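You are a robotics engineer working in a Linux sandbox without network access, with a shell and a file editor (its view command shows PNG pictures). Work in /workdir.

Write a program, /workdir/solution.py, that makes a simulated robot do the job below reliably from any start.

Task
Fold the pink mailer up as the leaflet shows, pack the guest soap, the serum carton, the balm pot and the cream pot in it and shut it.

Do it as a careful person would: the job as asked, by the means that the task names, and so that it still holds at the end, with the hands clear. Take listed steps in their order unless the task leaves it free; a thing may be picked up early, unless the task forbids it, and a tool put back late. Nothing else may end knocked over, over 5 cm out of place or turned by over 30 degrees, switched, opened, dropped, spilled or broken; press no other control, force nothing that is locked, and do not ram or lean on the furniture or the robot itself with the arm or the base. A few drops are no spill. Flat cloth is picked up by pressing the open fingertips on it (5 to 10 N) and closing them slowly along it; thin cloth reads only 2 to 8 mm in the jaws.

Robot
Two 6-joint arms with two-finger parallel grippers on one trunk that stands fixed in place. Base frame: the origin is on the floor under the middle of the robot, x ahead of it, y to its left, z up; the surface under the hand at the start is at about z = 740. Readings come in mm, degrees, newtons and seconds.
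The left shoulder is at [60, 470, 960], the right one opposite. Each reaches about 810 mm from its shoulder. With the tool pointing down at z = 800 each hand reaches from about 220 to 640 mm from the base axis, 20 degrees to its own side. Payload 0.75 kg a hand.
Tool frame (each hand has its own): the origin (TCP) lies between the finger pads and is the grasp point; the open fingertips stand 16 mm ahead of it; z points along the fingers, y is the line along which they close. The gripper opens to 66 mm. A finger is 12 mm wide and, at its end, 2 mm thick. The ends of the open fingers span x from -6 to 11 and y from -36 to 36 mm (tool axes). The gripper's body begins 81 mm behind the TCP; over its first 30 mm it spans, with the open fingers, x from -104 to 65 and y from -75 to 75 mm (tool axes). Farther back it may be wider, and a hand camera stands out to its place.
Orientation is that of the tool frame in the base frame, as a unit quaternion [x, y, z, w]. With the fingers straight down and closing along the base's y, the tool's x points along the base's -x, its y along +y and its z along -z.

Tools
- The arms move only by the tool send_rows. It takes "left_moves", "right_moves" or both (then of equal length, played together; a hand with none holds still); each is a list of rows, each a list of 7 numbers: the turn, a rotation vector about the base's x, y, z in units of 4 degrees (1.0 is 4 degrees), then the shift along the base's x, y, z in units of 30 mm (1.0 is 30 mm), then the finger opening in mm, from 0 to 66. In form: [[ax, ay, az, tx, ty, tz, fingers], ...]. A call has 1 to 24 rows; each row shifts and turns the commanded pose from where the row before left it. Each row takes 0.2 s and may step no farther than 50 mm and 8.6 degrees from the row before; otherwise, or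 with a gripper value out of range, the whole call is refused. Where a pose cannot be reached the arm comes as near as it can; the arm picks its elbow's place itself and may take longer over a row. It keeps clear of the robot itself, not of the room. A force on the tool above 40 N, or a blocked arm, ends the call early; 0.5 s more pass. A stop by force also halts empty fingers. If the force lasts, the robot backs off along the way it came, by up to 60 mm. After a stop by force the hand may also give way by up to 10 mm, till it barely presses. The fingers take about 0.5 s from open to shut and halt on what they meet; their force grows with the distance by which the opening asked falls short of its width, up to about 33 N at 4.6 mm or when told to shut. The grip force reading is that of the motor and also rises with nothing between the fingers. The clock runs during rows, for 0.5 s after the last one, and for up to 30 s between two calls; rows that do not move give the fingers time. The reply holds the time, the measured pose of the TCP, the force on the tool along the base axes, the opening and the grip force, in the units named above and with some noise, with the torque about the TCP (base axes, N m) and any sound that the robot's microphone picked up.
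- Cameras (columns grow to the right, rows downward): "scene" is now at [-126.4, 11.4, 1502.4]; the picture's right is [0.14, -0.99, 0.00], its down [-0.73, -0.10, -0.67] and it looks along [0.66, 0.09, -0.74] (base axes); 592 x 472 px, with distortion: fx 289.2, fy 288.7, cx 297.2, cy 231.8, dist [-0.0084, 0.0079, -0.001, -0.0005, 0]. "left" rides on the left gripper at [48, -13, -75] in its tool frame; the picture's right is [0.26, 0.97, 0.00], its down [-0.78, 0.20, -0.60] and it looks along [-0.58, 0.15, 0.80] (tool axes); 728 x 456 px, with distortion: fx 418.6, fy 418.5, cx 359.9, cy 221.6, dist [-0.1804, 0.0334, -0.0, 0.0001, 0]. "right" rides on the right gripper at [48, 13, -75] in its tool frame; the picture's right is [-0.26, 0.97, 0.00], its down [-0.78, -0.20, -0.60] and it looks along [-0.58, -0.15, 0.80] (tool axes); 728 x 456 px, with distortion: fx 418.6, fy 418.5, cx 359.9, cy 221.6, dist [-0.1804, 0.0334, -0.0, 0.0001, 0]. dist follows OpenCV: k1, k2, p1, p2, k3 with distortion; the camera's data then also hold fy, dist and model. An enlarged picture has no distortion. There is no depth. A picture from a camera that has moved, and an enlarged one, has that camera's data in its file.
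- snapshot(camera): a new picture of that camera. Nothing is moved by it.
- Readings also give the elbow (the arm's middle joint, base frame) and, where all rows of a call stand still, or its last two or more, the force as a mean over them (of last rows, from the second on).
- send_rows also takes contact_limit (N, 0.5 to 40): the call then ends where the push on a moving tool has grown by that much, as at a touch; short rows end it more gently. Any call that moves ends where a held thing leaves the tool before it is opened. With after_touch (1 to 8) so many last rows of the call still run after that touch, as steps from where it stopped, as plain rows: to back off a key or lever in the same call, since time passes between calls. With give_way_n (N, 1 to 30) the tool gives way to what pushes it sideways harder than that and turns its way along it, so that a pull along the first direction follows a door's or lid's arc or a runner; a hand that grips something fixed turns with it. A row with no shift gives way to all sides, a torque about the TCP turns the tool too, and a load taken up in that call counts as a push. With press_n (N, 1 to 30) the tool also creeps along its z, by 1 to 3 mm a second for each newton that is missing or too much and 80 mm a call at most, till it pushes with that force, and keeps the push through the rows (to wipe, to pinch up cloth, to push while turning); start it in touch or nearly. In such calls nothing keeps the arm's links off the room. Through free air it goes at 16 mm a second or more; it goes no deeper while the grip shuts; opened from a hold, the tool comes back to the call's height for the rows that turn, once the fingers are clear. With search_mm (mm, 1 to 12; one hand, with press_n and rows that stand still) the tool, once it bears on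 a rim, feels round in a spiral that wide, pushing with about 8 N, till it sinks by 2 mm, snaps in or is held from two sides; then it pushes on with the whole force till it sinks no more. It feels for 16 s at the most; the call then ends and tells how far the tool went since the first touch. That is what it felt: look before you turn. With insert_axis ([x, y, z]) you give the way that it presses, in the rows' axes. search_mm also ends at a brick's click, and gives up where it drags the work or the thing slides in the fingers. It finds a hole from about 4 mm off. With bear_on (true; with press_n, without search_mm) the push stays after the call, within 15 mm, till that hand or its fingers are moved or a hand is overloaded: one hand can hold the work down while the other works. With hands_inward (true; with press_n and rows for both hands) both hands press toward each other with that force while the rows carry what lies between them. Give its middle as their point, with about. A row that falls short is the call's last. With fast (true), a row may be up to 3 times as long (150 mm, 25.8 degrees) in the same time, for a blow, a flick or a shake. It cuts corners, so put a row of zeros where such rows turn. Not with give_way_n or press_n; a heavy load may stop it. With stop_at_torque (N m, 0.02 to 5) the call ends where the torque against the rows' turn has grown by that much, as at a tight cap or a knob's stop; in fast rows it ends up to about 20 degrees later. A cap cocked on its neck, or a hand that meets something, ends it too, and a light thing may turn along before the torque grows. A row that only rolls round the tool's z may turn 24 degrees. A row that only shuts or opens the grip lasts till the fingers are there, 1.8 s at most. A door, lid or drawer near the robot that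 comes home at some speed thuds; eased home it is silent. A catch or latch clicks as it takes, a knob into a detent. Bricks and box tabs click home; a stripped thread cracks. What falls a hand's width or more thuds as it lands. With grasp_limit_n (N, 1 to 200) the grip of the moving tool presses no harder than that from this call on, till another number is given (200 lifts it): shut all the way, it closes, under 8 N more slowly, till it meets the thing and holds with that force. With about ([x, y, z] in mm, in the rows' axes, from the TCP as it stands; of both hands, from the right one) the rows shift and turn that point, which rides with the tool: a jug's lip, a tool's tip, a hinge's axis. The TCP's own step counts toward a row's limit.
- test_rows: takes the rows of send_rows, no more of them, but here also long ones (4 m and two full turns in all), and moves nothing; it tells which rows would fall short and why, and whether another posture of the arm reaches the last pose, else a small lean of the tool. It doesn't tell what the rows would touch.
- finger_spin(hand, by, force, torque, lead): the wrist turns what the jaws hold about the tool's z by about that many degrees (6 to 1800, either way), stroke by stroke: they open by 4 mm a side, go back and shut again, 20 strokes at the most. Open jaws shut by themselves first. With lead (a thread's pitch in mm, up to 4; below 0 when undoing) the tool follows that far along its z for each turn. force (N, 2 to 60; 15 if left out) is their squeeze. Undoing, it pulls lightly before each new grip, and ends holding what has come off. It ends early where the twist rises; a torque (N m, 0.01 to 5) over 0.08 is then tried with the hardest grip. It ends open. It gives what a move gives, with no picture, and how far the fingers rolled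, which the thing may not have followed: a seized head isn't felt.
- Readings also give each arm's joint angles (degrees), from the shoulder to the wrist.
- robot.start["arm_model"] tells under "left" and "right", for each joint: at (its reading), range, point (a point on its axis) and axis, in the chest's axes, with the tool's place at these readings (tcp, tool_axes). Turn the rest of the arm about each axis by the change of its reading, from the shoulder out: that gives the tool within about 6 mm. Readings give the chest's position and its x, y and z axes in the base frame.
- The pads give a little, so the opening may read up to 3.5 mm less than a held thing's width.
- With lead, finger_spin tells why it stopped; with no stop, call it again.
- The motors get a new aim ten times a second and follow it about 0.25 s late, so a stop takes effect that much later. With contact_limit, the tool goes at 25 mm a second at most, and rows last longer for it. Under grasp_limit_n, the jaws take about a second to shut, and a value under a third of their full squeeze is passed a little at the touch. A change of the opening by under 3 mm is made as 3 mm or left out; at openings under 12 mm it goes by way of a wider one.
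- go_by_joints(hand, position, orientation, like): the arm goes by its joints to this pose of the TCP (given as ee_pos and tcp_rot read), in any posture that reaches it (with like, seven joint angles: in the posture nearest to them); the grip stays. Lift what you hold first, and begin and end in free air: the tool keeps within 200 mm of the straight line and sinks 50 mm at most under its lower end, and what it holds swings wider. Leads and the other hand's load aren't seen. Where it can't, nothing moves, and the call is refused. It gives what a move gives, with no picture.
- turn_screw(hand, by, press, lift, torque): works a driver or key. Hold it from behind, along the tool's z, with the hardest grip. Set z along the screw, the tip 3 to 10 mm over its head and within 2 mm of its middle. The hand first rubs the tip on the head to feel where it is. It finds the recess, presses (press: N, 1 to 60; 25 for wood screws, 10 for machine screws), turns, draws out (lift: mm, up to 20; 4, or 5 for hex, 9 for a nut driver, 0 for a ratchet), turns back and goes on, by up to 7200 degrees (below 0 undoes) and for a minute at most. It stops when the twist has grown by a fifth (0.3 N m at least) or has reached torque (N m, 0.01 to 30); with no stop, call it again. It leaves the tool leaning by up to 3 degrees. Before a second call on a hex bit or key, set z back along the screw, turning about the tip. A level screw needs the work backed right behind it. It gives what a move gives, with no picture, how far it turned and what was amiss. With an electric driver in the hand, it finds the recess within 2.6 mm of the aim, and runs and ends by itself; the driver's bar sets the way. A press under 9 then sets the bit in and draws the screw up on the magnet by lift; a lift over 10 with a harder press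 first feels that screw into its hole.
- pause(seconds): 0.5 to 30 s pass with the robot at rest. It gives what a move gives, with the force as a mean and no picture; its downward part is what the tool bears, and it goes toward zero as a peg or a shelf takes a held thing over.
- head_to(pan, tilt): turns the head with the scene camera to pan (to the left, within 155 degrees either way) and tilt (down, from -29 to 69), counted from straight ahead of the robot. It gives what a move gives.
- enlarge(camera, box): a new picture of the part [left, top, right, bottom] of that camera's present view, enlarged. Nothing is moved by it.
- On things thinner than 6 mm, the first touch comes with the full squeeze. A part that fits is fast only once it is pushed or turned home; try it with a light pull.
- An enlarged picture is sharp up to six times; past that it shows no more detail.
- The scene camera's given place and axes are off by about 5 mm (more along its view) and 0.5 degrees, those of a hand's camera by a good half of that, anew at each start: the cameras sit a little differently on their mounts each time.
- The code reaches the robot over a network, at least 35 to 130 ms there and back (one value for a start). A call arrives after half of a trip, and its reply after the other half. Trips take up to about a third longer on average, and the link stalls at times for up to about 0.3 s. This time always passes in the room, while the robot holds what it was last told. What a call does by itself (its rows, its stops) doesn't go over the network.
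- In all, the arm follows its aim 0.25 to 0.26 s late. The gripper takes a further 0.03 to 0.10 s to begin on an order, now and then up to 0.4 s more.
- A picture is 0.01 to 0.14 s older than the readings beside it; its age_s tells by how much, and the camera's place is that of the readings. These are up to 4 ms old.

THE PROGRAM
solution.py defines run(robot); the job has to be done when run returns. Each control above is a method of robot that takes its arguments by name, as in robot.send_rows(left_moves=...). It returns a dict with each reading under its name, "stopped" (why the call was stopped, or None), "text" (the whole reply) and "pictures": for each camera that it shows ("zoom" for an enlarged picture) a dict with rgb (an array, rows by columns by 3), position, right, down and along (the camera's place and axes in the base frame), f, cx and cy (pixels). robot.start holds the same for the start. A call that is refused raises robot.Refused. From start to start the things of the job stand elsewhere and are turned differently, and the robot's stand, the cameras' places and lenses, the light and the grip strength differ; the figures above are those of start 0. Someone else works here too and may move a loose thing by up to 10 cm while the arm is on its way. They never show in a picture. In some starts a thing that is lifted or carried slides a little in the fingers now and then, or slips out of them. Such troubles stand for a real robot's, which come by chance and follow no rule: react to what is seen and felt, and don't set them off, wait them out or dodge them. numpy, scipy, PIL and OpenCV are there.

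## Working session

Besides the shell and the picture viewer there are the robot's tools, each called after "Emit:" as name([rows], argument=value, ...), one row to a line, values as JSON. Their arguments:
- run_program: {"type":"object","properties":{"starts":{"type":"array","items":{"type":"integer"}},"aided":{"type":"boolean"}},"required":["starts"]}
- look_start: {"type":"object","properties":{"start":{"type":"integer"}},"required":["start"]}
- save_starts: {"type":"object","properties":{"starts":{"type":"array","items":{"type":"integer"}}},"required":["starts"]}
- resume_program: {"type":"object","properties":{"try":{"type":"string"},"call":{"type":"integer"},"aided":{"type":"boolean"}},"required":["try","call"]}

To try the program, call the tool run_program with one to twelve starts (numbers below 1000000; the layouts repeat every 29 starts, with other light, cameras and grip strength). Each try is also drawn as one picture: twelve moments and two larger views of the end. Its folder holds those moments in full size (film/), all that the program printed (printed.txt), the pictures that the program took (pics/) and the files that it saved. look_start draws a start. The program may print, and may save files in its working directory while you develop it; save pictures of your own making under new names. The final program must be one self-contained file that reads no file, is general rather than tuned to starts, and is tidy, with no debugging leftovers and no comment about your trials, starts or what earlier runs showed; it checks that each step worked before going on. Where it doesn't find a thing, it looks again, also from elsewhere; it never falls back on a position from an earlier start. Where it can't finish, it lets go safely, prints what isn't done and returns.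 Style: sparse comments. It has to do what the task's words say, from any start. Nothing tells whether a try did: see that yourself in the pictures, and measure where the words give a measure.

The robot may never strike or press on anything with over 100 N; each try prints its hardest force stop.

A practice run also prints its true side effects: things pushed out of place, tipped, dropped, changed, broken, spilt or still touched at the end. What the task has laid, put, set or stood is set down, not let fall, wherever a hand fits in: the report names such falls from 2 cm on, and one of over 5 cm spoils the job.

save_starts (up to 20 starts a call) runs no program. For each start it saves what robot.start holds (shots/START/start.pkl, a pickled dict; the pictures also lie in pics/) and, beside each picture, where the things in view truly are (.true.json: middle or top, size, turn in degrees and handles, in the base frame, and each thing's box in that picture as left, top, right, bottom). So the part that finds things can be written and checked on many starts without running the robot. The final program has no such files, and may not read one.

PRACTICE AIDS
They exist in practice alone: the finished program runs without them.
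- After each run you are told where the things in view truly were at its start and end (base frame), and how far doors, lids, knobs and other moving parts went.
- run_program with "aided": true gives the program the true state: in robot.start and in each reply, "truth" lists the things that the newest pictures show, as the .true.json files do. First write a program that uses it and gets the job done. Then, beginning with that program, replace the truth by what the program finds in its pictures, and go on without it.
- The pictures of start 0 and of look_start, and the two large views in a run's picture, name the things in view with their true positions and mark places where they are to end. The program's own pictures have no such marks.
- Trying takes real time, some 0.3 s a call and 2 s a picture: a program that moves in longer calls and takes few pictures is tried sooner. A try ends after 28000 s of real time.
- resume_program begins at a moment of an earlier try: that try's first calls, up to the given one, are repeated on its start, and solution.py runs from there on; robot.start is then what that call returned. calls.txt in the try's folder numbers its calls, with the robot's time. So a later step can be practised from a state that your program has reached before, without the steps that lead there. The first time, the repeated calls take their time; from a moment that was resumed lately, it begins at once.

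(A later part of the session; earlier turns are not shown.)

```bash
cd /workdir/dev; ls; wc -l [a-z]_*.py; cat a_geo.py b_motion.py
```

```text
a_geo.py
b_motion.py
c_model.py
cam.py
d_vis.py
data24.py
dry.py
e1.py
e2.py
e3.py
e_cal.py
f_items.py
l.sh
m_job.py
mk.sh
mont.py
n_plan.py
o.sh
off.py
og.py
old
opt.py
plot.py
r.sh
sub.py
t1.py
t2.py
v1.py
v10.py
v11.py
v12.py
v13.py
v14.py
v15.py
v2.py
v3.py
v4.py
v5.py
v6.py
v7.py
v8.py
v9.py
vt.py
z_dev.py
  140 a_geo.py
  191 b_motion.py
   66 c_model.py
  297 d_vis.py
   85 e_cal.py
   82 f_items.py
  658 m_job.py
  247 n_plan.py
   76 z_dev.py
 1842 total
import re
from contextlib import suppress
from itertools import product

import numpy as np
import cv2
from scipy.optimize import least_squares
from scipy.spatial.transform import Rotation

TABLE = 740.0
SIDE = {'left': 1, 'right': -1}
DOWN = np.array([[-1., 0, 0], [0, 1, 0], [0, 0, -1]])
UP = np.array([0., 0, 1])


class Failed(Exception):
    """A step cannot be done."""


class Stopped(Failed):
    """A move or a look went wrong; the step may be begun anew."""


def vec(*v):
    return np.array(v, float)


def unit(v):
    return np.asarray(v, float) / np.linalg.norm(v)


def sind(a):
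    return np.sin(np.radians(a))


def cosd(a):
    return np.cos(np.radians(a))


def atand(y, x):
    return np.degrees(np.arctan2(y, x))


def wrap(a, period=360):
    return (a + period / 2) % period - period / 2


def rv(v):
    return cv2.Rodrigues(np.radians(np.asarray(v, float)))[0]


def logr(R):
    return np.degrees(Rotation.from_matrix(R).as_rotvec())


def rx(a):
    c, s = cosd(a), sind(a)
    return np.array([[1, 0, 0], [0, c, -s], [0, s, c]])


def ry(a):
    c, s = cosd(a), sind(a)
    return np.array([[c, 0, s], [0, 1, 0], [-s, 0, c]])


def rz(a):
    c, s = cosd(a), sind(a)
    return np.array([[c, -s, 0], [s, c, 0], [0, 0, 1]])


def aim(z, y):
    """Tool axes with the fingers along z, closing as nearly along y as they can."""
    z = unit(z)
    y = unit(np.asarray(y, float) - z * np.dot(y, z))
    return np.stack([np.cross(y, z), y, z], 1)


# ---------------------------------------------------------------- kinematics

LIMITS = np.array([[-175, 175], [-104, 70], [2, 178], [-175, 175], [-105, 126], [-175, 175]], float)
UPPER, FORE, HAND, CRANK = 305.85, 300.0, 199.7, 11.227


def shoulder(side):
    return vec(60, 470 * SIDE[side], 960)


def chain(side, q):
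    """TCP, tool axes, and a point and the direction of each joint's axis."""
    S, R1 = shoulder(side), rz(q[0])
    R2 = R1 @ ry(q[1])
    R3 = R2 @ ry(q[2])
    R4 = R3 @ rz(q[3])
    R = R4 @ ry(q[4]) @ rz(q[5])
    E = S + R2 @ vec(59.55, 0, 300)
    W = E + FORE * R3[:, 2]
    return (W + HAND * R[:, 2], R, np.array([S, S, E, W, W, W]),
            np.array([UP, R1[:, 1], R1[:, 1], R3[:, 2], R4[:, 1], R[:, 2]]))


def fk(side, q):
    return chain(side, q)[:2]


def postures(side, p, R):
    W = p - HAND * R[:, 2] - shoulder(side)
    d = np.linalg.norm(W)
    if not 60 < d < UPPER + FORE - 1:
        return []
    q1 = atand(W[1], W[0])
    lift = np.degrees(np.arccos((UPPER ** 2 + d * d - FORE ** 2) / (2 * UPPER * d)))
    q2 = atand(np.hypot(W[0], W[1]), W[2]) - lift - CRANK
    q3 = np.degrees(np.arccos((d * d - UPPER ** 2 - FORE ** 2) / (2 * UPPER * FORE))) + CRANK
    M = (rz(q1) @ ry(q2 + q3)).T @ R
    q5 = np.degrees(np.arccos(np.clip(M[2, 2], -1, 1)))
    return [vec(q1, q2, q3, atand(s * M[1, 2], s * M[0, 2]), s * q5, atand(s * M[2, 1], -s * M[2, 0]))
            for s in (1, -1)]


def slack(q):
    return np.minimum(q - LIMITS[:, 0], LIMITS[:, 1] - q).min()


def ik(side, p, R, like=None):
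    found = postures(side, p, R)
    if not found:
        return None
    if like is None:
        return found[0]
    return min((like + wrap(q - like) for q in found), key=lambda q: np.abs(q - like).sum())


def gravity(side, q):
    p, R, P, A = chain(side, q)
    S, E, W = P[0], P[2], P[3]
    centres = np.array([S + .68 * (E - S), E + .35 * (W - E), E + .83 * (W - E), W + 45 * R[:, 2],
                        p + R @ vec(-22, 0, -105)])
    carried = np.triu(np.ones((6, 6)))[:, 1:] * vec(.83, .30, .37, .12, .59)
    arm = carried @ centres - carried.sum(1)[:, None] * P
    return 9.81e-3 * (A[:, 1] * arm[:, 0] - A[:, 0] * arm[:, 1])


# ---------------------------------------------------------------- motion

STIFFNESS = vec(1.3, 4.6, 3.96, 1.2, 1.7, 1e3)
PLAY = vec(.29, 0, 0, .08, .09, .3)
PLAY_PER_LOAD = vec(.13, .105, .145, .35, .25, 0)
SAG = vec(0, -.18, -.18, -.7, -.45, 0)


class Pose:
    """A true pose of the TCP, the finger opening and the force that the tool is to exert."""

    def __init__(self, p, R, gap=0.0, force=(0, 0, 0)):
        self.p, self.R, self.gap, self.force = np.array(p, float), R, gap, np.array(force, float)

    def but(self, shift=(0, 0, 0), gap=None, force=None):
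        return Pose(self.p + shift, self.R, self.gap if gap is None else gap,
                    self.force if force is None else force)

    def toward(self, other, t):
        return Pose(self.p + t * (other.p - self.p), rv(t * logr(other.R @ self.R.T)) @ self.R,
                    self.gap + t * (other.gap - self.gap), self.force + t * (other.force - self.force))


class Arm:
    """Turns true poses into rows, allowing for the joints' offsets, sag, play and give."""

    def __init__(self, side, reply):
        self.side = side
        self.offset, self.base, self.mount = np.zeros(6), np.zeros(3), np.zeros(6)
        self.read(reply)
        self.resync()

    def read(self, reply):
        s = self.side
        self.read_pose = (vec(*reply[s + '_ee_pos']), Rotation.from_quat(reply[s + '_tcp_rot']).as_matrix())
        q = np.delete(reply[s + '_joint angles'], 2) * vec(-SIDE[s], 1, 1, -SIDE[s], 1, -SIDE[s])
        fine = ik(s, *self.read_pose, like=q)
        self.q = fine if fine is not None and np.abs(fine - q).max() < 1 else q
        self.gap = reply[s + '_finger_gap']
        self.felt = vec(*reply[s + '_ft_force'])

    def resync(self, command=None):
        self.command = command or self.read_pose
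        self.goal = Pose(*self.pose(), gap=float(np.clip(self.gap, 0, 66)))
        self.want, self.target = self.q.copy(), self.q.copy()
        self.way, self.bias = np.zeros(6), np.zeros(6)

    def pose(self, q=None):
        p, R = fk(self.side, (self.q if q is None else q) + self.offset)
        return p + self.base, R

    def joints(self, goal, like=None):
        """Readings for a pose; at the end of its reach the hand may be turned a little from it."""
        p, R, S = goal.p - self.base, goal.R, shoulder(self.side)
        over = np.linalg.norm(p - HAND * R[:, 2] - S) - 596
        q = ik(self.side, p, rv(np.clip(over / 3, 0, 10) * unit(np.cross(R[:, 2], p - S))) @ R, like)
        if q is None or slack((q - self.offset) * (1, 1, 1, 1, 1, .95)) < 0:
            raise Stopped('the %s arm cannot reach %s' % (self.side, goal.p.round()))
        return np.clip(q - self.offset, -173, 173)

    def miss(self):
        return self.pose()[0] - self.goal.p

    def row(self, goal):
        q = self.joints(goal, self.target + self.offset)
        p, _, P, A = chain(self.side, q + self.offset)
        moved, self.target = q - self.target, q
        weight, push = gravity(self.side, q + self.offset), np.cross(A, p - P) @ goal.force / 1000
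        want = self.target + push / STIFFNESS
        strained = want - self.want - moved
        self.way = np.clip(self.way + np.where(np.abs(moved) > .05, moved, moved + strained) / .04, -1, 1)
        self.want = want
        play = PLAY + PLAY_PER_LOAD * np.abs(weight - push)
        p, R = fk(self.side, want + self.bias + SAG * weight + play * self.way)
        shift, turn = p - self.command[0], logr(R @ self.command[1].T)
        part = min(1, 49 / (np.linalg.norm(shift) + 1e-9), 8.5 / (np.linalg.norm(turn) + 1e-9))
        self.command = (self.command[0] + part * shift, rv(part * turn) @ self.command[1])
        self.goal = goal
        return [*(part * turn / 4), *(part * shift / 30), float(np.clip(goal.gap, 0, 66))]

    def learn(self, gain=.3):
        """The robot's commanded pose drifts; a rest in free air shows where to."""
        (p, R), (p0, R0) = self.read_pose, fk(self.side, self.target + self.bias)
        self.command = (self.command[0] + gain * (p - p0), rv(gain * logr(R @ R0.T)) @ self.command[1])

    def trim(self):
        short = self.target - self.q
        self.bias += short * np.where(short * self.way > 0, .9, .4)
        self.want = self.want - short * (np.abs(short) > .06)


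class Body:
    def __init__(self, robot):
        self.robot, self.laden, self.clicks = robot, False, 0
        self.arms = {s: Arm(s, robot.start) for s in SIDE}

    def call(self, name, **args):
        try:
            reply = getattr(self.robot, name)(**args)
        except self.robot.Refused as refusal:
            raise Stopped(str(refusal))
        self.clicks += sum(line.count('click') for line in reply['text'].split('\n') if 'heard' in line)
        if 'left_ee_pos' in reply:
            for arm in self.arms.values():
                arm.read(reply)
        return reply

    def look(self, camera, box=None):
        if box is None:
            return self.call('snapshot', camera=camera)['pictures'][camera]
        return self.call('enlarge', camera=camera, box=[int(b) for b in box])['pictures']['zoom']

    def play(self, tracks, **options):
        """Sends dense poses, one to a row."""
        for s, track in tracks.items():
            q = self.arms[s].target
            for pose in track:
                q = self.arms[s].joints(pose, q + self.arms[s].offset)
        count = max(len(t) for t in tracks.values())
        for first in range(0, count, 24):
            rows, commands = {s: [] for s in tracks}, []
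            for i in range(first, min(count, first + 24)):
                for s, t in tracks.items():
                    rows[s].append(self.arms[s].row(t[min(i, len(t) - 1)]))
                commands.append({s: arm.command for s, arm in self.arms.items()})
            while commands:
                reply = self.call('send_rows', **{s + '_moves': r for s, r in rows.items()}, **options)
                trouble = reply['stopped'] or next((l for l in reply['text'].split('\n') if 'out of reach' in l), None)
                if not trouble:
                    break
                row = re.search(r'row (\d+)', trouble)
                done = min(int(row[1]), len(commands)) if row else len(commands)
                if 'held thing' not in trouble or self.laden:
                    for arm in self.arms.values():
                        arm.resync()
                    raise Stopped(trouble)
                for s, command in commands[done - 1].items():
                    self.command(s, *command)
                rows, commands = {s: r[done:] for s, r in rows.items()}, commands[done:]

    def command(self, side, p, R):
        self.call('go_by_joints', hand=side, position=p.tolist(), orientation=Rotation.from_matrix(R).as_quat().tolist())

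    def go(self, paths, step=25, turn=6, rest=0, **options):
        """Straight lines through the poses; the hands keep time with each other."""
        if not paths:
            return
        paths = {s: [self.arms[s].goal] + (p if isinstance(p, list) else [p]) for s, p in paths.items()}
        tracks = {s: [] for s in paths}
        for i in range(1, max(len(p) for p in paths.values())):
            legs = {s: (p[min(i - 1, len(p) - 1)], p[min(i, len(p) - 1)]) for s, p in paths.items()}
            n = max(max(1, np.linalg.norm(b.p - a.p) / step, np.linalg.norm(logr(b.R @ a.R.T)) / turn,
                        np.linalg.norm(b.force - a.force) / 5) for a, b in legs.values())
            n = int(np.ceil(n - 1e-6))
            for s, (a, b) in legs.items():
                tracks[s] += [a.toward(b, (k + 1) / n) for k in range(n)]
        self.play({s: t + t[-1:] * rest for s, t in tracks.items()}, **options)

    def swing(self, goals):
        """Joint by joint through free air."""
        ends = {s: (self.arms[s].target, self.arms[s].joints(g)) for s, g in goals.items()}
        n = 1
        while True:
            tracks = {s: [Pose(*self.arms[s].pose(a + (b - a) * k / n), goals[s].gap) for k in range(n + 1)]
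                      for s, (a, b) in ends.items()}
            if all(np.linalg.norm(v.p - u.p) < 36 and np.linalg.norm(logr(v.R @ u.R.T)) < 7.5
                   for t in tracks.values() for u, v in zip(t, t[1:])):
                break
            n += 1 + n // 8
        for s in goals:
            self.arms[s].bias[:] = 0
        self.play({s: t[1:] + t[-1:] for s, t in tracks.items()})
        for s in goals:
            self.arms[s].learn()

    def settle(self, *sides, within=1.1, tries=3):
        """Trims out what the hands still miss in free air."""
        for _ in range(tries):
            off = [self.arms[s] for s in sides if np.linalg.norm(self.arms[s].miss()) > within]
            if not off:
                break
            for arm in off:
                arm.trim()
            self.play({arm.side: [arm.goal] * 2 for arm in off})

    def home(self, side, pose):
        """Goes there by an absolute command, so that the commanded pose is known from now on."""
        self.command(side, pose.p, pose.R)
        self.arms[side].resync((pose.p, pose.R))
```

```bash
cd /workdir/dev; cat c_model.py d_vis.py
```

```text
# ---------------------------------------------------------------- the mailer
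# Its frame: origin under the middle of the base, x along it to the right, y to the back.

CARD = 2.8


def mirrored(half):
    return half + [(-x, y) for x, y in half[::-1]]


def panels():
    """name: (parent, a point of the crease, the way out from it, outline), all in the flat blank."""
    ear = [(90, 60.1), (138.8, 60.1), (142.5, 63.8), (142.5, 96.6), (117.7, 110.5), (90, 112.2)]
    found = {
        'base': (None, (0, 0), (0, 1), mirrored([(93.3, -56.5), (93.3, 56.5)])),
        'front': ('base', (0, -56.5), (0, -1),
                  mirrored([(90, -56.5), (90, -114.3), (11, -114.3), (9.5, -108.8), (5.5, -104.8), (.1, -103.3)])),
        'back': ('base', (0, 56.5), (0, 1), mirrored([(90, 56.5), (90, 114.7)])),
        'lid': ('back', (0, 114.7), (0, 1), mirrored([(82.3, 114.7), (82.3, 223.9)])),
        'tuck': ('lid', (0, 223.9), (0, 1),
                 mirrored([(77.4, 223.9), (77.4, 254), (75.7, 262.3), (70.6, 269.7), (64, 274), (55.5, 275.8)]))}
    for side, k in SIDE.items():
        for name, parent, crease, outline in (
                ('front ear', 'front', 90, [(x, -y) for x, y in ear]),
                ('back ear', 'back', 90, ear),
                ('outer', 'base', 93.3, [(93.3, -57.8), (151.4, -57.8), (151.4, 57.8), (93.3, 57.8)]),
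                ('top', side + ' outer', 151.4, [(151.4, -53.9), (158.2, -53.6), (158.2, 53.6), (151.4, 53.9)]),
                ('inner', side + ' top', 158.2, [(158.2, -53.6), (214.4, -50.6), (214.4, 50.6), (158.2, 53.6)]),
                ('wing', 'lid', 82.3, [(82.3, 117.8), (90.2, 119), (98.5, 122.9), (107, 129.5), (115, 138.4),
                                       (123, 149.7), (131, 163.5), (131, 200.1), (82.3, 217.2)])):
            found[side + ' ' + name] = (parent, (-k * crease, 0), (-k, 0), [(-k * x, y) for x, y in outline])
    return found


PANELS = panels()


def fold(angles):
    """For each panel, the turn and shift that take it from the flat blank to its place."""
    frames = {}
    for name, (parent, crease, out, _) in PANELS.items():
        if parent is None:
            frames[name] = (np.eye(3), np.zeros(3))
            continue
        R0, t0 = frames[parent]
        R, c = rv(angles.get(name, 0) * vec(out[1], -out[0], 0)), vec(*crease, CARD / 2)
        frames[name] = (R0 @ R, t0 + R0 @ (c - R @ c))
    return frames


def frame(place):
    return rz(place[2]), vec(place[0], place[1], TABLE)


def tool(lean, camera):
    """Tool axes. lean: degrees by which the hand leans toward x and y; camera: bearing of the camera's side."""
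    z = -rv(vec(-lean[1], lean[0], 0)) @ UP
    return aim(z, np.cross(z, vec(cosd(camera), sind(camera), 0)))


def tip_pose(place, p, R, gap=0.0, finger=0, force=(0, 0, 0)):
    """The pose that puts a fingertip (-1, 1: by the tool's y; 0: between them) at p of the mailer's frame."""
    M, origin = frame(place)
    return Pose(origin + M @ (vec(*p) - R @ vec(0, finger * (gap / 2 + .5), 16.5)), M @ R, gap, M @ vec(*force))


# ---------------------------------------------------------------- seeing

NAMES = list(PANELS)
FLAPS = NAMES[1:]
ZONES = [np.array([(x, y, TABLE) for x in (200, 610) for y in ys]) for ys in ((80, 520), (-250, 200))]


def panel_edges():
    """Points along the panels' edges in the flat blank, their outward normals, their panels and which are creases."""
    found = []
    for i, (name, (parent, crease, out, outline)) in enumerate(PANELS.items()):
        outline = np.array(outline, float)
        hinges = [(c, o) for other, (p, c, o, _) in PANELS.items() if p and name in (p, other)]
        for a, b in zip(outline, np.roll(outline, -1, 0)):
            bent = any(abs((a - c) @ o) + abs((b - c) @ o) < .5 for c, o in hinges)
            n = unit(b - a)[::-1] * (1, -1)
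            n *= np.sign(n @ (a + b - 2 * outline.mean(0)))
            count = int(np.linalg.norm(b - a) // (8 if bent else 4.5))
            found += [(*(a + (b - a) * (k + .5) / count), CARD / 2, *n, 0, i, bent) for k in range(count)]
    found = np.array(found)
    return found[:, :3], found[:, 3:6], found[:, 6].astype(int), found[:, 7] > 0


def panel_masks():
    masks = np.zeros((len(NAMES), 512, 512), np.uint8)
    for mask, (_, _, _, outline) in zip(masks, PANELS.values()):
        cv2.fillPoly(mask, [np.round((np.array(outline) + 224) * 8).astype(np.int32)], 1, shift=3)
    return masks > 0


EDGE, NORMAL, OWNER, BENT = panel_edges()
MASKS = panel_masks()


def sample(image, uv):
    u = uv.reshape(len(uv), -1, 2).astype(np.float32)
    got = cv2.remap(image, u[..., 0], u[..., 1], cv2.INTER_LINEAR, borderMode=cv2.BORDER_CONSTANT)
    return got.reshape(uv.shape[:-1] + image.shape[2:])


def tone(rgb):
    """About 1 on the pink card, -1 on the blue mat and 0 on cut edges and on grey, dark, green or yellow things."""
    r, g, b = np.moveaxis(cv2.GaussianBlur(rgb.astype(np.float32), (0, 0), .7), 2, 0)
    p, yellow = (r - g) / (r + g + b + 30), (g - b) / (r + g + b + 30)
    card, mat = p[(p > .02) & (b > g) & (r > .85 * b) & (r > 120)], p[(b - r > .25 * b) & (g > r) & (b > g) & (b > 100)]
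    high = np.percentile(card, 35) if len(card) > 200 else .06
    low = np.percentile(mat, 60) if len(mat) > 200 else -.07
    lit = np.clip((r / np.percentile(r, 92) - .36) / .14, 0, 1)
    return (np.clip((2 * p - high - low) / (high - low), -1, 1.3 * lit) * np.clip(2 - yellow / .02, 0, 1)).astype(np.float32)


def colour_cast(rgb):
    rgb = cv2.GaussianBlur(rgb.astype(np.float32), (0, 0), .8)[::2, ::2] / 255
    high, low = rgb.max(2), rgb.min(2)
    grey = rgb[(high - low < .28 * high) & (high > .15) & (high < .6)]
    return np.median(grey / grey.mean(1)[:, None], 0) if len(grey) > 200 else np.ones(3)


class View:
    """A picture with its lens and the pose of its camera."""

    def __init__(self, picture):
        self.rgb = np.asarray(picture['rgb'])
        self.tone, self.cast = tone(self.rgb), colour_cast(self.rgb)
        self.size = vec(*self.rgb.shape[1::-1])
        self.focal = vec(picture['f'], picture.get('fy', picture['f']))
        self.centre = vec(picture['cx'], picture['cy'])
        self.dist = None if picture.get('dist') is None else np.array(picture['dist'], float)
        self.t = vec(*picture['position'])
        self.R = Rotation.from_matrix(np.stack([picture[k] for k in ('right', 'down', 'along')], 1)).as_matrix()

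    def project(self, P, moved=np.zeros(6)):
        """moved: a further turn of the camera about its own axes, and a shift."""
        V = (P - self.t - moved[3:]) @ self.R @ rv(moved[:3])
        xy = V[..., :2] / np.maximum(V[..., 2:], 5)
        if self.dist is not None:
            k1, k2, p1, p2, k3 = self.dist
            x, y = xy[..., 0], xy[..., 1]
            r = np.minimum(x * x + y * y, 2.5)
            s = 1 + r * (k1 + r * (k2 + r * k3))
            xy = np.stack([x * s + 2 * p1 * x * y + p2 * (r + 2 * x * x),
                           y * s + p1 * (r + 2 * y * y) + 2 * p2 * x * y], -1)
        return self.centre + self.focal * xy

    def ground(self, uv, z):
        """The point at this height that a pixel shows."""
        K = vec((self.focal[0], 0, self.centre[0]), (0, self.focal[1], self.centre[1]), (0, 0, 1))
        ray = self.R @ np.r_[cv2.undistortPoints(vec([uv]), K, self.dist)[0, 0], 1]
        return self.t + ray * (z - self.t[2]) / ray[2]

    def scale(self, P):
        """Pixels to a millimetre at P."""
        return self.focal[0] / ((P - self.t) @ self.R[:, 2])

    def box(self, points, margin):
        """The part of the picture that shows the points and so many millimetres round them."""
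        uv = self.project(points)
        low, high = uv.min(0), uv.max(0)
        half = np.clip(((high - low + 2 * margin * self.scale(points.mean(0))) / self.size).max(), 1 / 6, 1) * self.size / 2
        low = np.clip((low + high) / 2 - half, 0, self.size - 2 * half)
        return [*low, *(low + 2 * half)]


class Fit:
    """Matches the mailer's cut edges to a picture.

    Its state: a correction of the camera (6), the mailer's place (3), its backward tilt and the flaps' angles."""

    def __init__(self, view, place, angles):
        self.view = view
        self.guess = np.r_[np.zeros(6), place, 0, [angles[name] for name in FLAPS]]
        self.x = self.guess.copy()
        self.scale = view.scale(frame(place)[1])
        self.width = max(2.5, 3.2 * self.scale)

    def frames(self, x):
        M, origin = frame(x[6:9])
        origin, M = origin + M @ (np.eye(3) - rx(-x[9])) @ vec(0, 56.5 * np.sign(x[9]), 0), M @ rx(-x[9])
        R, t = map(np.array, zip(*fold(dict(zip(FLAPS, x[10:]))).values()))
        return M @ R, origin + t @ M.T

    def edges(self, x):
        """The edge points that should show: their flat places, panels, pixels, normals and which lie before card."""
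        R, t = self.frames(x)
        eye = self.view.t + x[3:6]
        P, N = np.einsum('nij,nj->ni', R[OWNER], EDGE) + t[OWNER], np.einsum('nij,nj->ni', R[OWNER], NORMAL)
        ray = (eye - P) / np.linalg.norm(eye - P, axis=1)[:, None]
        cut, face = (ray * N).sum(1), (ray * R[OWNER, :, 2]).sum(1)
        start, way = (P + 3.5 * N - t[:, None]) @ R, ray @ R
        far = (CARD / 2 - start[..., 2]) / np.where(np.abs(way[..., 2]) < 1e-3, 1e-3, way[..., 2])
        cell = np.clip(start[..., :2] + far[..., None] * way[..., :2] + 224.5, 0, 511).astype(int)
        hit = MASKS[np.arange(len(NAMES))[:, None], cell[..., 1], cell[..., 0]] & (np.arange(len(NAMES))[:, None] != OWNER)
        backed = hit.any(0)
        flat = EDGE + np.outer(np.sign(face) * (cut < 0), CARD / 2 * UP) + .4 * NORMAL
        cut = (cut > .4) & ~BENT
        P = np.einsum('nij,nj->ni', R[OWNER], flat) + t[OWNER]
        uv = self.view.project(P, x[:6])
        along = self.view.project(P + np.cross(R[OWNER, :, 2], N), x[:6]) - uv
        n = along[:, ::-1] * (1, -1) / (np.linalg.norm(along, axis=1)[:, None] + 1e-9)
        n *= np.sign(((self.view.project(P + N, x[:6]) - uv) * n).sum(1))[:, None]
        keep = ~(hit & (far > -4)).any(0) & (~backed | cut) & np.all((uv > 3) & (uv < self.view.size - 4), 1)
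        return flat[keep], OWNER[keep], uv[keep], n[keep], backed[keep], cut[keep]

    def probe(self, x, reach):
        """For each edge point: how far off along its normal the picture has the edge, and whether it shows or lacks it."""
        flat, owner, uv, n, backed, cut = self.edges(x)
        if not len(uv):
            return flat, owner, uv, n, np.zeros(0), np.zeros(0, bool), np.zeros(0, bool)
        w, half = int(round(2 * self.width)), int(np.ceil(2 * reach * self.scale))
        s = np.arange(-half - 2 * w, half + 2 * w + 1) / 2
        v = sample(self.view.tone, uv[:, None] + s[:, None] * n[:, None])
        inner, middle, outer = v[:, :-2 * w], v[:, w:-w], v[:, 2 * w:]
        soft = cv2.blur(v, (w + 1 | 1, 1))
        step = (soft[:, w // 2:-2 * w + w // 2] - soft[:, w + w // 2:-w + w // 2]) * (outer < -.55) * ((inner > .3) | cut[:, None] & (inner > -.3))
        valley = 2.5 * (np.minimum(inner, outer) - middle) * (np.minimum(inner, outer) > .5) * cut[:, None]
        response, s = np.maximum(step, valley), s[w:-w]
        best = (response * (np.abs(s) <= half / 2) * (1 - .3 * np.abs(s) / half)).argmax(1)
        peak = response[np.arange(len(uv)), best]
        weight = np.maximum(response - .6 * peak[:, None], 0) * (np.abs(s - s[best, None]) <= w / 2)
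        shown = peak > .6
        near = v[:, half + w:half + 3 * w + 1]
        lacking = ~shown & ((near.min(1) > .5) | (near.max(1) < -.55))
        return flat, owner, uv, n, (weight * s).sum(1) / (weight.sum(1) + 1e-9), shown, lacking

    def tally(self, x, reach=2):
        """How many edge points of each panel the picture shows, and how many it lacks."""
        _, owner, _, _, _, shown, lacking = self.probe(x, reach)
        return np.bincount(owner[shown], minlength=len(NAMES)), np.bincount(owner[lacking], minlength=len(NAMES))

    def score(self, x, reach=2):
        shown, lacking = self.tally(x, reach)
        return shown.sum() - lacking.sum()

    def refine(self, spread, reaches):
        """Least squares, from coarse to fine; spread is how far each part of the state may be off the guess."""
        free = np.flatnonzero(spread)
        self.info = np.diag(1 / spread[free] ** 2)
        for reach in reaches:
            flat, owner, uv, n, off, shown, _ = self.probe(self.x, reach)
            if shown.sum() < 12:
                break
            flat, owner, uv, n, off = flat[shown], owner[shown], uv[shown], n[shown], off[shown] / self.scale

            def moved(x):
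                R, t = self.frames(x)
                P = np.einsum('nij,nj->ni', R[owner], flat) + t[owner]
                return ((self.view.project(P, x[:6]) - uv) * n).sum(1) / self.scale

            J = np.stack([moved(self.x + .1 * np.eye(len(self.x))[i]) / .1 for i in free], 1)
            noise, change = max(1, reach / 3), np.zeros(len(free))
            for tolerance in (reach, reach / 2, reach / 4, reach / 4):
                weight = 1 / (1 + ((off - J @ change) / max(tolerance, .6)) ** 2) ** 2 / noise ** 2
                self.info = J.T @ (weight[:, None] * J) + np.diag(1 / spread[free] ** 2)
                change = np.linalg.solve(self.info, J.T @ (weight * off) + (self.guess - self.x)[free] / spread[free] ** 2)
            self.x[free] += change
        self.spread = np.zeros(len(self.x))
        self.spread[free] = np.sqrt(np.diag(np.linalg.inv(self.info)))

    def scan(self, name):
        """Tries a flap at all angles; tells whether another one suits the picture clearly better."""
        i = 10 + FLAPS.index(name)
        trials = np.tile(self.x, (100, 1))
        trials[:, i] = np.linspace(-50, 150, 100) if name not in ('back', 'lid') else self.x[i] + np.linspace(-60, 60, 100)
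        scores = np.array([self.score(x, 3) for x in trials]) - np.abs(trials[:, i] - self.x[i]) / 12
        if scores.max() < self.score(self.x, 3) + 4:
            return False
        self.x[i] = self.guess[i] = trials[scores.argmax(), i]
        return True

    def search(self, turn, span):
        """Looks for the silhouette within span millimetres and turn degrees of the guess."""
        cell, half = 4, int(span + 380) // 4
        grid = cell * np.stack(np.meshgrid(*[np.arange(-half, half + 1.)] * 2), -1) + self.x[6:8]
        ground = sample(self.view.tone, self.view.project(np.dstack([grid, np.full(grid.shape[:2], TABLE)])))
        ground = np.sign(ground) * np.clip(2 * np.abs(ground) - .7, 0, 1)
        found = []
        for yaw in self.x[8] + np.arange(-turn, turn + 1, 3):
            shape = np.zeros((191, 191), np.float32)
            for R, t, name in zip(*self.frames(np.r_[self.x[:8], yaw, self.x[9:]]), NAMES):
                ray = np.c_[PANELS[name][3], np.full(len(PANELS[name][3]), CARD)] @ R.T + t - self.view.t
                shadow = self.view.t[:2] + ray[:, :2] * (TABLE - self.view.t[2]) / ray[:, 2:]
                cv2.fillPoly(shape, [np.round(((shadow - self.x[6:8]) / cell + 95) * 8).astype(np.int32)], 1, shift=3)
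            ring = cv2.dilate(shape, np.ones((9, 9), np.uint8)) - shape
            _, best, _, at = cv2.minMaxLoc(cv2.matchTemplate(ground, shape - ring, cv2.TM_CCORR))
            found.append((best, *(self.x[6:8] + cell * (vec(*at) + 95 - half)), yaw))
        self.x[6:9] = self.guess[6:9] = max(found)[1:]

    def follow(self, doubt, tilt):
        """Fits place and angles, starting from what was expected; tells whether the mailer is there."""
        spread = np.r_[np.zeros(6), 15, 15, 6, tilt, [doubt[name] for name in FLAPS]]
        self.refine(spread, (12, 8, 5, 3, 2))
        untried = {name for name in FLAPS if doubt[name]}
        for _ in range(4):
            shown, lacking = self.tally(self.x)
            wrong = [name for name, s, l in zip(NAMES, shown, lacking) if l >= 4 and l > .5 * s]
            wrong += [PANELS[name][0] for name in wrong]
            if shown.sum() < lacking.sum():
                break
            for name in [name for name in FLAPS if name in wrong and name in untried]:
                untried.remove(name)
                if self.scan(name):
                    break
            else:
                break
            self.refine(spread, (5, 3, 2))
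        shown, lacking = self.tally(self.x)
        return shown.sum() >= 25 and shown.sum() > 3 * lacking.sum()


def corners(place, angles):
    M, origin = frame(place)
    return origin + np.vstack([np.c_[PANELS[name][3], np.zeros(len(PANELS[name][3]))] @ R.T + t
                               for name, (R, t) in fold(angles).items()]) @ M.T


class Eye:
    """The scene camera. The head stays where it is put, so that one correction of its pose serves throughout."""

    def __init__(self, body):
        self.body = body
        body.call('head_to', pan=0, tilt=52)
        self.whole = View(body.look('scene'))
        self.whole.cast = View(body.look('scene', self.whole.box(ZONES[0], 0))).cast

    def view(self, points, margin):
        view = View(self.body.look('scene', self.whole.box(points, margin)))
        view.R, view.t, view.cast = self.whole.R, self.whole.t, self.whole.cast
        return view

    def align(self, place):
        """Corrects the pose by the flat blank, whose place is known; tells whether it was seen there."""
        fit = Fit(self.view(corners(place, {}), 45), place, dict.fromkeys(FLAPS, 0))
        fit.search(3, 32)
        fit.x[3:5] = place[:2] - fit.x[6:8]
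        fit.x[6:9] = fit.guess[6:9] = place
        fit.refine(np.r_[.6, .6, .6, 7, 7, 7, np.zeros(20)], (14, 10, 6, 4, 2, 2))
        shown, lacking = fit.tally(fit.x)
        if shown.sum() < 100 or lacking.sum() > .15 * shown.sum():
            return False
        self.whole.R, self.whole.t = self.whole.R @ rv(fit.x[:3]), self.whole.t + fit.x[3:6]
        return True


def camera_over_blank(view, place):
    """The camera's pose in the frame of the flat blank and the weight of that finding; None if it isn't seen."""
    fit = Fit(view, place, dict.fromkeys(FLAPS, 0))
    fit.search(12, 90)
    fit.refine(np.r_[5, 5, 5, 30, 30, 30, np.zeros(20)], (16, 12, 8, 5, 3, 2, 2))
    shown, lacking = fit.tally(fit.x)
    if shown.sum() < 80 or lacking.sum() > .3 * shown.sum():
        return None
    M, origin = frame(fit.x[6:9])
    axes = np.eye(6)
    axes[3:, 3:] = M
    return (view.t + fit.x[3:6] - origin) @ M, M.T @ view.R @ rv(fit.x[:3]), axes.T @ fit.info @ axes
```

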